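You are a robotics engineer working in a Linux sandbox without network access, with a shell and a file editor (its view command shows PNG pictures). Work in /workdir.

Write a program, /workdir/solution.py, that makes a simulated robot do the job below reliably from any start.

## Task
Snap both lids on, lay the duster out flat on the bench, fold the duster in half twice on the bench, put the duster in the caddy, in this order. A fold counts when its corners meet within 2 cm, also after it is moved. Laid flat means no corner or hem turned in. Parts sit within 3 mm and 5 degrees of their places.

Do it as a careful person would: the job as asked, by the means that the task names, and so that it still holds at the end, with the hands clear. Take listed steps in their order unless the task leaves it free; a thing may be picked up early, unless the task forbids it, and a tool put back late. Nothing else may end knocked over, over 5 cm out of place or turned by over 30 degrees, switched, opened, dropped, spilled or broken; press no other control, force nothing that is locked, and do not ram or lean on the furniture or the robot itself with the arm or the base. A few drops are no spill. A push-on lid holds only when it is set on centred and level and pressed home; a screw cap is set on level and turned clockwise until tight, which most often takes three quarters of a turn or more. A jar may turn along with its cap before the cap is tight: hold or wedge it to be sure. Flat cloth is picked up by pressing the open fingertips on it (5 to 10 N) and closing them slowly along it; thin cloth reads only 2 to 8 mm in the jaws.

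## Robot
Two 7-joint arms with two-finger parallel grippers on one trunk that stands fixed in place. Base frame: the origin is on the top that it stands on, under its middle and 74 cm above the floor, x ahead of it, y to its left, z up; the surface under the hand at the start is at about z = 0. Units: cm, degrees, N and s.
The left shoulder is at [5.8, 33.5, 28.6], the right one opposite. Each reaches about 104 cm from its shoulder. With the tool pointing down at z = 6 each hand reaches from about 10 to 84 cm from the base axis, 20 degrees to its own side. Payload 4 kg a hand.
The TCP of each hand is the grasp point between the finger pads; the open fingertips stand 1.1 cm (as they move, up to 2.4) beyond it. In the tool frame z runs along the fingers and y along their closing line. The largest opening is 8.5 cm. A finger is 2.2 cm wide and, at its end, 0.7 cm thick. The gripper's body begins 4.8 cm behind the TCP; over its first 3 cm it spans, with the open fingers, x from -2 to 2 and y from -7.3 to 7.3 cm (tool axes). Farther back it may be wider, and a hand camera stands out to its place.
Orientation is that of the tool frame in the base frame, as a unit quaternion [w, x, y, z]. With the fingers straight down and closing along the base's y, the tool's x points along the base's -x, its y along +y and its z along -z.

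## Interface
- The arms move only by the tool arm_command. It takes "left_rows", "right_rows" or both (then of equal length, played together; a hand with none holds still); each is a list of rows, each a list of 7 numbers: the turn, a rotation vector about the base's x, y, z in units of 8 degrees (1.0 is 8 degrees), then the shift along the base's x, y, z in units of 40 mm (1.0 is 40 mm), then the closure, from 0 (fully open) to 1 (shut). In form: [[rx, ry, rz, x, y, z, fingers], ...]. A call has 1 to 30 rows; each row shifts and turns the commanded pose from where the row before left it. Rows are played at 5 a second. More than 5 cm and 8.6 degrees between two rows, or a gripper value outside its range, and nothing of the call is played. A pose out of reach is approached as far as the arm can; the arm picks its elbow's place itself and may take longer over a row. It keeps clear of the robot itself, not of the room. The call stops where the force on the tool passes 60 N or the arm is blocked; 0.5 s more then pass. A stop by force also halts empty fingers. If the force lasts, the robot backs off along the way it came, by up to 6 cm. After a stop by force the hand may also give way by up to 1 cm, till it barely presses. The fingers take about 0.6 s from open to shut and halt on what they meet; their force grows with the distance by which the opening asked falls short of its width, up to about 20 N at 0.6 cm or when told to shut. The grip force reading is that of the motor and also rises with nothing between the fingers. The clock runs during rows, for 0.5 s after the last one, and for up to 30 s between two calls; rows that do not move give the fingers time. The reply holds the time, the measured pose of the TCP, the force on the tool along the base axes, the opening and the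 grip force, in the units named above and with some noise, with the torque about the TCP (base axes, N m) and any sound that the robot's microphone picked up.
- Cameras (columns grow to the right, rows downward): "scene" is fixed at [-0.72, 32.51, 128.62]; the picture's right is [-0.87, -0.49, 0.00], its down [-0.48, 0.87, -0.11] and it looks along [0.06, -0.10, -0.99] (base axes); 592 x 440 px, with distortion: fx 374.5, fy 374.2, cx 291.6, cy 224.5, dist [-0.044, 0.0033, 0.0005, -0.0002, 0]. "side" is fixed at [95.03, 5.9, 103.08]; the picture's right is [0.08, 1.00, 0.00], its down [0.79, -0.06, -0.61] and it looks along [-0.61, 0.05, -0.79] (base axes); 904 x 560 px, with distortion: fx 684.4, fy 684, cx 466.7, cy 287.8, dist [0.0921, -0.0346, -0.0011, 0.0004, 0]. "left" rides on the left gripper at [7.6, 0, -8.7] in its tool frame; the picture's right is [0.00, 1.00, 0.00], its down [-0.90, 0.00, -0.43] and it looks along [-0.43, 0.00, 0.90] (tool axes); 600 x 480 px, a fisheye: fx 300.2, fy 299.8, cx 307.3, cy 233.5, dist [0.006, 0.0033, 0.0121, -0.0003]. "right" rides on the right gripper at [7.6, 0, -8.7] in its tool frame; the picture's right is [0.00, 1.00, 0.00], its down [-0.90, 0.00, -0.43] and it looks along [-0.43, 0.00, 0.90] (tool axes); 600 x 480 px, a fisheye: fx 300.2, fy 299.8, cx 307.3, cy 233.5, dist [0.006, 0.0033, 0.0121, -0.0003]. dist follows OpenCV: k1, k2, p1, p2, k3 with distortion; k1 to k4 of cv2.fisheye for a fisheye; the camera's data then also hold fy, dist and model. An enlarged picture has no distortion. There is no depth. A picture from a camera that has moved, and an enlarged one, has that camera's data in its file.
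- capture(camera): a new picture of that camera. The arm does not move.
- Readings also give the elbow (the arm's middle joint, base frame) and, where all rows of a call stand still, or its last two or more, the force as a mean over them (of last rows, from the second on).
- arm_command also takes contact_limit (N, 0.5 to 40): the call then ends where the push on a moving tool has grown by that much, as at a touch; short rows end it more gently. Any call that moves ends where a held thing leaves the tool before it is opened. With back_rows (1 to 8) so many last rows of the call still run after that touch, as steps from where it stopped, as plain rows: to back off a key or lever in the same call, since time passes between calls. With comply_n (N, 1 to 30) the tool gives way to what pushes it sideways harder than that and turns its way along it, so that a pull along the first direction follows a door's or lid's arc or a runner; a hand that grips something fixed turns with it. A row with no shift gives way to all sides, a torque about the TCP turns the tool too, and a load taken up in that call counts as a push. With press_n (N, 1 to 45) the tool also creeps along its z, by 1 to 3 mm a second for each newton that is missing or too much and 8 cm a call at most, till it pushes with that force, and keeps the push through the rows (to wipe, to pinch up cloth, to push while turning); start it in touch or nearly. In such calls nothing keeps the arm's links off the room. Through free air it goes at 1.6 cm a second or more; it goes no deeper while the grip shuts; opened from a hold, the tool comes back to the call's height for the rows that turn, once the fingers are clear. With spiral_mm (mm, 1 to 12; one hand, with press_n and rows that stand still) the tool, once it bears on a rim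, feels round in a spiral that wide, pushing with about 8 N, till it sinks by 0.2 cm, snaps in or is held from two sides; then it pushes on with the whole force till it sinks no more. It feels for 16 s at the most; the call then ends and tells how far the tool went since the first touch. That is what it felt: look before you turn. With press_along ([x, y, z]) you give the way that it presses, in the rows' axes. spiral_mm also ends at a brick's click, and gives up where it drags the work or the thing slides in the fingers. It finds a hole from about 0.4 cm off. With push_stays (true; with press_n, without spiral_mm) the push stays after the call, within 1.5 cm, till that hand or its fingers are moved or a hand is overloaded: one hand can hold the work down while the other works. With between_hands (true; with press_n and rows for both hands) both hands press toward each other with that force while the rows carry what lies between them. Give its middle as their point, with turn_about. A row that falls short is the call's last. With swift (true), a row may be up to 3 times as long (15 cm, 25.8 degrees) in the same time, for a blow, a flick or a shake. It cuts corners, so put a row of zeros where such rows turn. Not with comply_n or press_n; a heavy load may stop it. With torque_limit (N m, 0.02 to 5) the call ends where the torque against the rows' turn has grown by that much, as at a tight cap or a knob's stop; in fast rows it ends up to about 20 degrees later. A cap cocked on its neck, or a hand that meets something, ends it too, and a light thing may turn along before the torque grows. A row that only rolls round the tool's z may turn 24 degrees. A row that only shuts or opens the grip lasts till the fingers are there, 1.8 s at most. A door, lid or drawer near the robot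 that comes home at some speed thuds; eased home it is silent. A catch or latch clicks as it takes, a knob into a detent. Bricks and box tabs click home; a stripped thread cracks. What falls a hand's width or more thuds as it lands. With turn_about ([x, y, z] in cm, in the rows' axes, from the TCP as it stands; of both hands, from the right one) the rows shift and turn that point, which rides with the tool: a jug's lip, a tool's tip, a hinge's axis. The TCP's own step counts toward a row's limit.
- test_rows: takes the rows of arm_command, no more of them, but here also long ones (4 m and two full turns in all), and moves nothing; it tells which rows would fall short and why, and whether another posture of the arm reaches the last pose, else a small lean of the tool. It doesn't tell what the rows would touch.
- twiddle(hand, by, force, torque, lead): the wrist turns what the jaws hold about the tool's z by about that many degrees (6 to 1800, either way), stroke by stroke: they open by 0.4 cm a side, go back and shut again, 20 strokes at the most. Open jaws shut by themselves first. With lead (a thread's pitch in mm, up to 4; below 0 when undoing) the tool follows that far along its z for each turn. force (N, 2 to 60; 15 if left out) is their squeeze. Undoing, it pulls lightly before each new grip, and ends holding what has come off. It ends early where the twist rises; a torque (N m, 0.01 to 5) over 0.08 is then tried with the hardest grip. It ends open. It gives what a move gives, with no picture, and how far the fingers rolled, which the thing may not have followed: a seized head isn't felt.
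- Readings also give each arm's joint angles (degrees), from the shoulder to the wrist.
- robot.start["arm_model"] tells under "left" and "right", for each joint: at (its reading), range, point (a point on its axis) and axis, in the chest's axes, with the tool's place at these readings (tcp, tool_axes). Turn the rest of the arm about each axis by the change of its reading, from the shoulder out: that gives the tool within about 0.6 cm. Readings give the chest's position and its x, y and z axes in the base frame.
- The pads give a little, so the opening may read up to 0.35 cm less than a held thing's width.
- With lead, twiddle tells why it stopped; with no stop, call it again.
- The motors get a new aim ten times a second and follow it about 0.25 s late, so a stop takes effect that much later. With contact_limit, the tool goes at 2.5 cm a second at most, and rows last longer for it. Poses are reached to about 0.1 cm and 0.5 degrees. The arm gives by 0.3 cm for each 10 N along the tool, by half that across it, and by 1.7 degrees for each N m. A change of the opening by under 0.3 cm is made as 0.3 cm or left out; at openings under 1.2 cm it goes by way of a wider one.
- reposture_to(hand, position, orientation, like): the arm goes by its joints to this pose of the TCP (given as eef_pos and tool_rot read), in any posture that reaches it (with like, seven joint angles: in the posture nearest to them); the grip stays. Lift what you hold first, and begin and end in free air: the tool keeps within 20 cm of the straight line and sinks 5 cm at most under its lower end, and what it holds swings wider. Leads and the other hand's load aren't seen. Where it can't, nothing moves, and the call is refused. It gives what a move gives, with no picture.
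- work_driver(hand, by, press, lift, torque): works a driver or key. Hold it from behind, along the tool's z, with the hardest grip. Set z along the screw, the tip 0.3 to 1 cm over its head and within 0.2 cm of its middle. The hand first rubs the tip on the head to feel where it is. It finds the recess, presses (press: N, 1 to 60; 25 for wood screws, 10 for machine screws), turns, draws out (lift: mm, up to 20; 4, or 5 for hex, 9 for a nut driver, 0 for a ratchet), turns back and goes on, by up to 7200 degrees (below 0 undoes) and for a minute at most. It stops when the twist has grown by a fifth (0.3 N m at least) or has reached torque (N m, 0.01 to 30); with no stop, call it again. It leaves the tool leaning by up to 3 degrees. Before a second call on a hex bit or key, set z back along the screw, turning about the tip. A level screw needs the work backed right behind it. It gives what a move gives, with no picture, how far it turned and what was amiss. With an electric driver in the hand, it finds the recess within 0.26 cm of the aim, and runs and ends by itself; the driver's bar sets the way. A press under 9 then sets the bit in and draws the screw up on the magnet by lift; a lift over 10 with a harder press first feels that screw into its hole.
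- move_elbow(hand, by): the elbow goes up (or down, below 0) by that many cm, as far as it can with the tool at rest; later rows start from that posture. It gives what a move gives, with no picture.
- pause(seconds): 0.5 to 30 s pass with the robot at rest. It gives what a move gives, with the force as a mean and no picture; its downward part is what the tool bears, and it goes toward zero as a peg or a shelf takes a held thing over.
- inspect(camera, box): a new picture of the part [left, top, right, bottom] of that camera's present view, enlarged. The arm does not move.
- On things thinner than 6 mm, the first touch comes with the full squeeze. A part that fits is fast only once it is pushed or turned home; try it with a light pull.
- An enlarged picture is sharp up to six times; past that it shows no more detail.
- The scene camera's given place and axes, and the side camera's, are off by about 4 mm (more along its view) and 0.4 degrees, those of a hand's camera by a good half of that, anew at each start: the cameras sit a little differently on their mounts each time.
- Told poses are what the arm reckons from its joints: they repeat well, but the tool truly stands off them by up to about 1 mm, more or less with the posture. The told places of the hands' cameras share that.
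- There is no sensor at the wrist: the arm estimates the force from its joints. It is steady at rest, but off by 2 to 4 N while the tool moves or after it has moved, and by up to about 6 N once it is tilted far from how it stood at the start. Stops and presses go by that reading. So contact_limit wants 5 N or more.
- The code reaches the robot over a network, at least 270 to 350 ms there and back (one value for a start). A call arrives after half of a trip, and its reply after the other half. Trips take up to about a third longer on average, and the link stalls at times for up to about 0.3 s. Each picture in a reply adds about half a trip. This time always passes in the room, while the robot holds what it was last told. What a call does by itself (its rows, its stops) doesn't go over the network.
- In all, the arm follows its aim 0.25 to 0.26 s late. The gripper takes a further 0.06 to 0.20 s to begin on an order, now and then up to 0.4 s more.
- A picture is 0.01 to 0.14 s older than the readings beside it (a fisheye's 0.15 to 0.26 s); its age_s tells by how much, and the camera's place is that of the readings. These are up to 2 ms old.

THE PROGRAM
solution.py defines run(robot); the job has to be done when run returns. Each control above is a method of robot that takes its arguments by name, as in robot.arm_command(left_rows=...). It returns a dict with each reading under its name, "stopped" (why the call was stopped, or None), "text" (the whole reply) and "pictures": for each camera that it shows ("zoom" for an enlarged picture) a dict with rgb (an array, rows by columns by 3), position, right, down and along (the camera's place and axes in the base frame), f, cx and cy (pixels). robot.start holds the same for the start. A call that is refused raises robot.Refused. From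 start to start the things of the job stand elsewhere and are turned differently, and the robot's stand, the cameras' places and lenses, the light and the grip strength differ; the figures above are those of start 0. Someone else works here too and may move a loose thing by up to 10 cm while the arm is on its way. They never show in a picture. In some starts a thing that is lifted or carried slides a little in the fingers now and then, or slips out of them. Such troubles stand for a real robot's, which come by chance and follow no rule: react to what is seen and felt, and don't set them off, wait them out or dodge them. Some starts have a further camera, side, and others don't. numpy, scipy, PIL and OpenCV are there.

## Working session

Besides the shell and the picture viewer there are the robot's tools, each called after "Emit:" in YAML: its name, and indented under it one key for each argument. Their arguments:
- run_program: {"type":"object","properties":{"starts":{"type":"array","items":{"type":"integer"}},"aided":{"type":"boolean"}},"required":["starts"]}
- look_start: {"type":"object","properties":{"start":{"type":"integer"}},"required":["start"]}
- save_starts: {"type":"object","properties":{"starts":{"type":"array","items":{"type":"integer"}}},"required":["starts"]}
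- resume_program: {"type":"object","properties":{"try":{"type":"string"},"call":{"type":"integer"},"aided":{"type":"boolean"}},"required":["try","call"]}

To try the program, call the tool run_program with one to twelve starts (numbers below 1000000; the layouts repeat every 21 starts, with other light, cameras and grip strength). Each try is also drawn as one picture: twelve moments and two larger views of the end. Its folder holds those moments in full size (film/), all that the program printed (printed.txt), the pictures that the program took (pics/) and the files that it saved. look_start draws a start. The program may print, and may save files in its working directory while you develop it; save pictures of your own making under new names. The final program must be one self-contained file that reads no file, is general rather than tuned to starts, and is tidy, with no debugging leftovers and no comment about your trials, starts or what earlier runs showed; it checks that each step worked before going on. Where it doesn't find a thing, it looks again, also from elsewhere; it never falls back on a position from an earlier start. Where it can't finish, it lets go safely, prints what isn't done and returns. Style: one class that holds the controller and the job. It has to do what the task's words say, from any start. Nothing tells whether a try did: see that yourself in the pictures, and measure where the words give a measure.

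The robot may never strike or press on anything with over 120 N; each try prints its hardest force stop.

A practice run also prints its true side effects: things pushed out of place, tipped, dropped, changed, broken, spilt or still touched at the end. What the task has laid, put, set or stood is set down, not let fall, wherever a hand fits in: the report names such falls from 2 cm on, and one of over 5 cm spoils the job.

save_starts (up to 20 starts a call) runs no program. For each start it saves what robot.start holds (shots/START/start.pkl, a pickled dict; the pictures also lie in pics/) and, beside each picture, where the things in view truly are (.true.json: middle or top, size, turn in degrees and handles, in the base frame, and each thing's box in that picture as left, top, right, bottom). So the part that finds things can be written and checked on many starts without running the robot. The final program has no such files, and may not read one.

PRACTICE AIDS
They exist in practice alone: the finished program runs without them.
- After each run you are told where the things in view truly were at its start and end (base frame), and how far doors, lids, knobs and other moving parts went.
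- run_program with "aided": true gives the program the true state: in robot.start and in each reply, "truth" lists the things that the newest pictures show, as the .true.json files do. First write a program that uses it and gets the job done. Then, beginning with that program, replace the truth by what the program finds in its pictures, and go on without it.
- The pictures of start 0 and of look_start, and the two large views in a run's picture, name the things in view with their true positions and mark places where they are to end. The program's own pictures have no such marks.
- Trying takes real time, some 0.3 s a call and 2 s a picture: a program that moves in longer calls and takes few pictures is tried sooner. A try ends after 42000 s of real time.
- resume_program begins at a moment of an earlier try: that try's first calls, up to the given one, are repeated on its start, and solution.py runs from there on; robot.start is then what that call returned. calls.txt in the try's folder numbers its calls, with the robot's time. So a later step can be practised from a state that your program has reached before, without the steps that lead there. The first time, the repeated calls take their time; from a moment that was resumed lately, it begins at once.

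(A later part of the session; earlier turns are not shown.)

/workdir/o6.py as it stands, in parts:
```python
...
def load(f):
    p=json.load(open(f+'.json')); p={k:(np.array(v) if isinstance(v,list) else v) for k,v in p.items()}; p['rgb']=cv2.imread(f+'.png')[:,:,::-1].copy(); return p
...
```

```bash
cd /workdir; python3 -c "
import pickle,numpy as np
s=pickle.load(open('shots/0/start.pkl','rb'))
for k,v in s['arm_model']['right'].items(): print(k,v)
print({k:v for k,v in s['arm_model'].items() if k not in ('left','right')})
print(s.keys()); print(s['right_joint angles'], s['right_elbow'], s['chest position'], s['right_eef_pos'], s['right_tool_rot'])
for n in (1,2,3,4): 
    s=pickle.load(open(f'shots/{n}/start.pkl','rb')); print(s['chest position'], s['chest axes'], s['arm_model']['right']['tool_axes'], s['right_tool_rot'])
"; grep -h "elbow" runs/070_start2*/log.txt | head -8; grep -h "^ST" runs/070_start29/log.txt | head -40 | cut -c1-260
```

```text
at [44.86, 23.73, -3.01, 86.42, 1.29, 69.94, 132.01]
range [[-175.0, 175.0], [-126.0, 126.0], [-175.0, 175.0], [2.0, 145.0], [-175.0, 175.0], [-117.0, 117.0], [-175.0, 175.0]]
point [[6.0, -33.0, -12.83], [6.38, -33.38, 0.0], [12.83, -27.86, 19.26], [18.36, -21.46, 38.54], [30.97, -6.47, 31.38], [37.61, 0.94, 27.74], [37.58, 0.94, 10.99]]
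axis [[0.0, 0.0, 1.0], [-0.7053, 0.7089, 0.0], [-0.2853, -0.2839, -0.9154], [-0.7384, 0.674, 0.0211], [-0.6276, -0.6984, 0.3439], [-0.7438, 0.6684, 0.0001], [0.0007, 0.0007, 1.0]]
slides [False, False, False, False, False, False, False]
tcp [37.57, 0.93, -3.21]
tool_axes [[-1.0, -0.0012, 0.0007], [-0.0012, 1.0, -0.0007], [-0.0007, -0.0007, -1.0]]
{}
dict_keys(['stopped', 'text', 'clock', 'left_eef_pos', 'left_tool_rot', 'left_contact_force', 'left_ft_torque', 'left_gripper_width', 'left_grip_force', 'left_joint angles', 'left_elbow', 'right_eef_pos', 'right_tool_rot', 'right_contact_force', 'right_ft_torque', 'right_gripper_width', 'right_grip_force', 'right_joint angles', 'right_elbow', 'chest position', 'chest axes', 'pictures', 'arm_model'])
[44.9, 23.7, -3.0, 86.4, 1.3, 69.9, 132.0] [18.4, -21.51, 67.11] [-0.0, 0.01, 28.58] [37.58, 0.9, 25.35] [0.0, -0.001, 1.0, 0.0]
[-0.01, 0.0, 28.59] [[1.0, -0.0002, 0.0], [0.0002, 1.0, 0.0], [0.0, 0.0, 1.0]] [[-1.0, 0.0001, -0.0001], [0.0001, 1.0, 0.0005], [0.0001, 0.0005, -1.0]] [0.0, 0.0, 1.0, 0.0]
[-0.01, -0.0, 28.59] [[1.0, -0.0002, 0.0], [0.0002, 1.0, 0.0], [0.0, 0.0, 1.0]] [[-1.0, 0.0017, 0.0009], [0.0017, 1.0, -0.0011], [-0.0009, -0.0011, -1.0]] [0.0, 0.001, 1.0, -0.001]
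[0.03, -0.0, 28.58] [[1.0, -0.0002, 0.0], [0.0002, 1.0, 0.0], [0.0, 0.0, 1.0]] [[-1.0, 0.0017, 0.0001], [0.0017, 1.0, 0.0002], [-0.0001, 0.0002, -1.0]] [0.0, 0.001, 1.0, 0.0]
[-0.01, 0.0, 28.6] [[1.0, -0.0002, 0.0], [0.0002, 1.0, 0.0], [0.0, 0.0, 1.0]] [[-1.0, 0.0, -0.0007], [0.0, 1.0, 0.001], [0.0007, 0.001, -1.0]] [0.0, 0.0, 1.0, 0.001]
  elbow left ['left hand out of reach, approached as far as the arm can: row 1']
  elbow right ['right hand out of reach, approached as far as the arm can: row 1']
  elbow left ['left hand out of reach, approached as far as the arm can: row 1', 'hardest press of base, trunk or arm so far: 131 N', 'stops so far: 1']
  elbow right ['right hand out of reach, approached as far as the arm can: row 1', 'hardest press of base, trunk or arm so far: 131 N', 'stops so far: 1']
  elbow left ['left hand out of reach, approached as far as the arm can: row 1', 'hardest press of base, trunk or arm so far: 131 N', 'stops so far: 2, the hardest at 65 N']
  elbow right ['right hand out of reach, approached as far as the arm can: row 1', 'hardest press of base, trunk or arm so far: 131 N', 'stops so far: 2, the hardest at 65 N']
  elbow left ['left hand out of reach, approached as far as the arm can: row 1', 'hardest press of base, trunk or arm so far: 131 N', 'stops so far: 2, the hardest at 65 N']
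  elbow right ['right hand out of reach, approached as far as the arm can: row 1', 'hardest press of base, trunk or arm so far: 131 N', 'stops so far: 2, the hardest at 65 N']
ST begin 22.0 off [[4, 10, -4], [-8, 13, -4]] gap true (np.float64(26.9), np.float64(28.6)) upright (np.float64(23.7), np.float64(28.6)) F [3, 0] err [0.1, 0.2] [[4, 63, -44, 52, 24, 91, 54], [69, 44, 52, 98, -46, 37, -88]]
ST erect 26.4 off [[1, 3, 0], [-4, 6, -1]] gap true (np.float64(25.1), np.float64(28.6)) upright (np.float64(23.7), np.float64(28.6)) F [1, 1] err [0.1, 0.2] [[14, 57, -12, 53, -2, 89, 68], [55, 38, 28, 98, -16, 29, -112]]
ST 0 28.6 off [[1, 3, 0], [-4, 6, -1]] gap true (np.float64(24.3), np.float64(28.6)) upright (np.float64(23.0), np.float64(28.6)) F [3, 1] err [0.1, 0.1] [[14, 53, -12, 44, -2, 101, 66], [57, 30, 31, 91, -11, 42, -116]]
ST 1 30.7 off [[2, 3, 0], [-2, 4, 0]] gap true (np.float64(27.2), np.float64(28.6)) upright (np.float64(26.4), np.float64(28.6)) F [3, 1] err [0.1, 0.2] [[21, 46, -13, 54, -7, 95, 49], [50, 17, 28, 104, -10, 40, -99]]
ST erect 33.0 off [[2, 3, 0], [-2, 4, 0]] gap true (np.float64(27.2), np.float64(28.6)) upright (np.float64(26.4), np.float64(28.6)) F [3, 1] err [0.1, 0.2] [[21, 46, -13, 54, -7, 95, 49], [50, 17, 28, 104, -10, 40, -99]]
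ST 2 35.2 off [[2, 3, 0], [0, 1, 0]] gap true (np.float64(30.5), np.float64(28.6)) upright (np.float64(29.7), np.float64(28.6)) F [1, 1] err [0.1, 0.2] [[32, 41, -12, 63, -12, 83, 28], [36, 5, 26, 119, -17, 38, -67]]
ST 3 37.7 off [[3, 2, 0], [0, -1, 0]] gap true (np.float64(30.3), np.float64(28.6)) upright (np.float64(30.0), np.float64(28.6)) F [1, 1] err [0.2, 0.2] [[47, 41, -11, 63, -15, 74, 4], [22, -2, 35, 125, -23, 48, -28]]
ST erect 40.0 off [[3, 2, 0], [0, -1, 0]] gap true (np.float64(30.3), np.float64(28.6)) upright (np.float64(30.0), np.float64(28.6)) F [1, 1] err [0.2, 0.2] [[47, 41, -11, 63, -15, 74, 5], [22, -2, 35, 125, -23, 48, -28]]
ST 4 46.9 off [[-4, -2, -1], [0, -10, -1]] gap true (np.float64(16.2), np.float64(17.5)) upright (np.float64(13.9), np.float64(17.5)) F [2, 1] err [0.0, 0.0] [[78, 47, 22, 50, -19, 77, -28], [108, -17, 105, 110, 14, 72, -44]]
ST begin 65.5 off [[-1, -4, 0], [0, 0, 0]] gap true (np.float64(21.5), np.float64(28.6)) upright (np.float64(23.7), np.float64(28.6)) F [1, 1] err [0.1, 0.1] [[26, 57, 19, 54, -24, 92, 81], [39, 36, 2, 97, 16, 29, -140]]
ST erect 67.8 off [[-1, -4, 0], [0, 0, 0]] gap true (np.float64(21.5), np.float64(28.6)) upright (np.float64(23.7), np.float64(28.6)) F [1, 1] err [0.1, 0.1] [[26, 57, 19, 54, -24, 92, 81], [39, 36, 2, 97, 16, 29, -140]]
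ST 0 70.2 off [[-1, -3, 0], [0, 0, 0]] gap true (np.float64(21.4), np.float64(28.6)) upright (np.float64(23.0), np.float64(28.6)) F [2, 1] err [0.0, 0.1] [[25, 53, 18, 45, -23, 103, 77], [37, 28, 0, 91, 13, 42, -135]]
ST 1 72.4 off [[-2, -3, 0], [1, -1, 0]] gap true (np.float64(25.1), np.float64(28.6)) upright (np.float64(26.1), np.float64(28.6)) F [2, 1] err [0.1, 0.2] [[35, 46, 19, 54, -27, 99, 63], [26, 16, -4, 104, 8, 39, -118]]
ST erect 74.7 off [[-1, -3, 0], [1, -1, 0]] gap true (np.float64(25.1), np.float64(28.6)) upright (np.float64(26.1), np.float64(28.6)) F [2, 1] err [0.1, 0.2] [[35, 46, 19, 54, -27, 99, 63], [27, 16, -4, 104, 9, 40, -118]]
ST 2 77.0 off [[-2, -3, 0], [0, -1, 0]] gap true (np.float64(28.2), np.float64(28.6)) upright (np.float64(29.2), np.float64(28.6)) F [1, 1] err [0.1, 0.1] [[48, 41, 20, 62, -31, 90, 44], [9, 4, -6, 119, -7, 36, -82]]
ST 3 79.2 off [[-3, -3, -1], [0, -1, 0]] gap true (np.float64(31.0), np.float64(28.6)) upright (np.float64(30.8), np.float64(28.6)) F [1, 1] err [0.1, 0.1] [[62, 41, 21, 63, -35, 82, 22], [-5, -4, 7, 127, -23, 46, -35]]
ST erect 81.5 off [[-3, -3, -1], [0, -1, 0]] gap true (np.float64(31.0), np.float64(28.6)) upright (np.float64(30.8), np.float64(28.6)) F [1, 1] err [0.1, 0.1] [[62, 41, 21, 63, -35, 82, 23], [-5, -4, 7, 127, -23, 46, -35]]
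ST begin 95.4 off [[-6, -18, -8], [1, -2, 0]] gap true (np.float64(20.6), np.float64(18.7)) upright (np.float64(20.4), np.float64(18.7)) F [2, 2] err [0.2, 0.2] [[60, 51, 65, 92, -55, 65, -72], [25, 52, -7, 60, -3, 75, -118]]
ST erect 99.3 off [[-1, -3, 0], [1, -2, 0]] gap true (np.float64(20.9), np.float64(18.7)) upright (np.float64(20.4), np.float64(18.7)) F [2, 2] err [0.2, 0.2] [[33, 37, 14, 90, -13, 46, -104], [25, 52, -7, 60, -3, 75, -118]]
ST 0 101.5 off [[-1, -3, 0], [1, -2, 0]] gap true (np.float64(20.9), np.float64(18.7)) upright (np.float64(20.4), np.float64(18.7)) F [2, 1] err [0.2, 0.2] [[34, 31, 16, 83, -11, 60, -106], [24, 48, -8, 51, -3, 87, -120]]
ST 1 103.5 off [[-1, -2, 0], [1, -2, 0]] gap true (np.float64(21.2), np.float64(18.7)) upright (np.float64(20.7), np.float64(18.7)) F [1, 1] err [0.3, 0.2] [[40, 33, 14, 73, -10, 68, -107], [18, 37, -6, 66, -5, 83, -121]]
ST erect 105.8 off [[-1, -2, 0], [1, -2, 0]] gap true (np.float64(21.1), np.float64(18.7)) upright (np.float64(20.7), np.float64(18.7)) F [1, 1] err [0.2, 0.2] [[40, 33, 14, 73, -10, 67, -107], [18, 37, -6, 66, -5, 83, -121]]
ST 2 108.0 off [[-1, -2, 0], [0, -1, 0]] gap true (np.float64(21.1), np.float64(18.7)) upright (np.float64(20.8), np.float64(18.7)) F [1, 1] err [0.2, 0.2] [[45, 40, 11, 60, -9, 74, -106], [10, 27, -3, 83, -8, 76, -119]]
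ST 3 110.8 off [[-1, 0, 0], [0, -1, 0]] gap true (np.float64(20.7), np.float64(18.7)) upright (np.float64(20.6), np.float64(18.7)) F [1, 0] err [0.1, 0.2] [[50, 52, 8, 36, -9, 86, -105], [-1, 20, 0, 94, -9, 73, -116]]
ST erect 113.1 off [[-1, 0, 0], [0, -1, 0]] gap true (np.float64(20.7), np.float64(18.7)) upright (np.float64(20.6), np.float64(18.7)) F [1, 0] err [0.1, 0.2] [[50, 52, 8, 36, -9, 86, -105], [-1, 20, 0, 94, -9, 73, -116]]
ST 4 115.2 off [[0, 0, 0], [0, 0, 0]] gap true (np.float64(21.6), np.float64(18.4)) upright (np.float64(21.6), np.float64(18.4)) F [2, 1] err [0.2, 0.2] [[56, 52, 6, 41, -9, 66, -99], [-1, 7, 7, 111, 3, 57, -126]]
ST 5 117.8 off [[0, 0, 0], [0, 0, 0]] gap true (np.float64(23.1), np.float64(18.8)) upright (np.float64(23.2), np.float64(18.8)) F [1, 2] err [0.2, 0.2] [[55, 59, 5, 35, -10, 70, -99], [-2, 9, 7, 123, 2, 37, -125]]
ST erect 120.0 off [[0, 0, 0], [0, 0, 0]] gap true (np.float64(23.1), np.float64(18.8)) upright (np.float64(23.2), np.float64(18.8)) F [1, 2] err [0.2, 0.2] [[55, 59, 5, 35, -10, 70, -99], [-2, 9, 7, 123, 2, 37, -125]]
ST 6 122.4 off [[0, 0, 0], [0, 0, 0]] gap true (np.float64(21.8), np.float64(18.4)) upright (np.float64(21.9), np.float64(18.4)) F [2, 0] err [0.2, 0.2] [[56, 58, 6, 44, -9, 62, -99], [-4, 14, 6, 124, -3, 35, -120]]
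ST 7 124.3 off [[-1, -1, 0], [0, 0, 0]] gap true (np.float64(21.8), np.float64(18.7)) upright (np.float64(21.9), np.float64(18.7)) F [2, 1] err [0.2, 0.2] [[61, 49, 7, 74, -7, 35, -100], [1, 17, 5, 136, -3, 20, -126]]
ST erect 126.7 off [[-1, -1, 0], [0, 0, 0]] gap true (np.float64(21.9), np.float64(18.7)) upright (np.float64(21.9), np.float64(18.7)) F [2, 1] err [0.2, 0.2] [[61, 49, 7, 74, -7, 35, -100], [1, 17, 5, 136, -3, 20, -125]]
ST 8 128.5 off [[1, 1, 0], [-1, 5, 0]] gap true (np.float64(21.3), np.float64(18.6)) upright (np.float64(22.3), np.float64(18.6)) F [2, 0] err [0.2, 0.2] [[55, 47, -2, 95, -11, 10, -94], [31, 27, 21, 144, 2, 7, -146]]
ST 9 130.2 off [[2, 1, 0], [-1, 3, 0]] gap true (np.float64(21.1), np.float64(18.3)) upright (np.float64(21.7), np.float64(18.3)) F [2, 1] err [0.3, 0.2] [[51, 47, -6, 96, -11, 15, -92], [28, 29, 14, 143, -2, 10, -146]]
ST erect 132.5 off [[2, 1, 0], [-1, 3, 0]] gap true (np.float64(21.1), np.float64(18.3)) upright (np.float64(21.7), np.float64(18.3)) F [2, 1] err [0.3, 0.2] [[51, 47, -6, 96, -11, 15, -92], [28, 28, 14, 143, -2, 10, -146]]
ST 10 134.5 off [[0, 0, 0], [0, -7, -1]] gap true (np.float64(22.6), np.float64(18.9)) upright (np.float64(21.2), np.float64(18.9)) F [3, 1] err [0.3, 0.2] [[56, 57, 1, 66, -9, 62, -99], [-19, 31, -23, 143, -5, 13, -128]]
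ST 11 136.3 off [[1, 0, 0], [0, -4, 0]] gap true (np.float64(22.3), np.float64(18.6)) upright (np.float64(22.1), np.float64(18.6)) F [2, 0] err [0.2, 0.2] [[55, 52, -1, 63, -7, 70, -101], [-16, 14, -23, 142, -7, 25, -131]]
ST begin 148.4 off [[-2, -4, 0], [5, -8, -3]] gap true (np.float64(22.6), np.float64(18.7)) upright (np.float64(20.4), np.float64(18.7)) F [1, 1] err [0.3, 0.3] [[35, 38, 16, 91, -16, 47, -102], [13, 57, -37, 59, 21, 77, -133]]
ST erect 151.6 off [[-2, -4, 0], [2, -3, 0]] gap true (np.float64(21.1), np.float64(18.7)) upright (np.float64(20.4), np.float64(18.7)) F [1, 2] err [0.3, 0.3] [[35, 38, 16, 91, -16, 47, -102], [23, 52, -10, 60, 0, 75, -120]]
ST 0 153.8 off [[-2, -4, 0], [1, -2, 0]] gap true (np.float64(21.0), np.float64(18.7)) upright (np.float64(20.4), np.float64(18.7)) F [1, 1] err [0.2, 0.3] [[36, 31, 19, 84, -13, 60, -105], [24, 48, -10, 51, -1, 88, -120]]
ST 1 155.7 off [[-2, -3, 0], [1, -2, 0]] gap true (np.float64(21.8), np.float64(18.7)) upright (np.float64(21.2), np.float64(18.7)) F [3, 1] err [0.3, 0.3] [[42, 28, 16, 83, -10, 63, -105], [21, 35, -9, 71, -4, 80, -126]]
```

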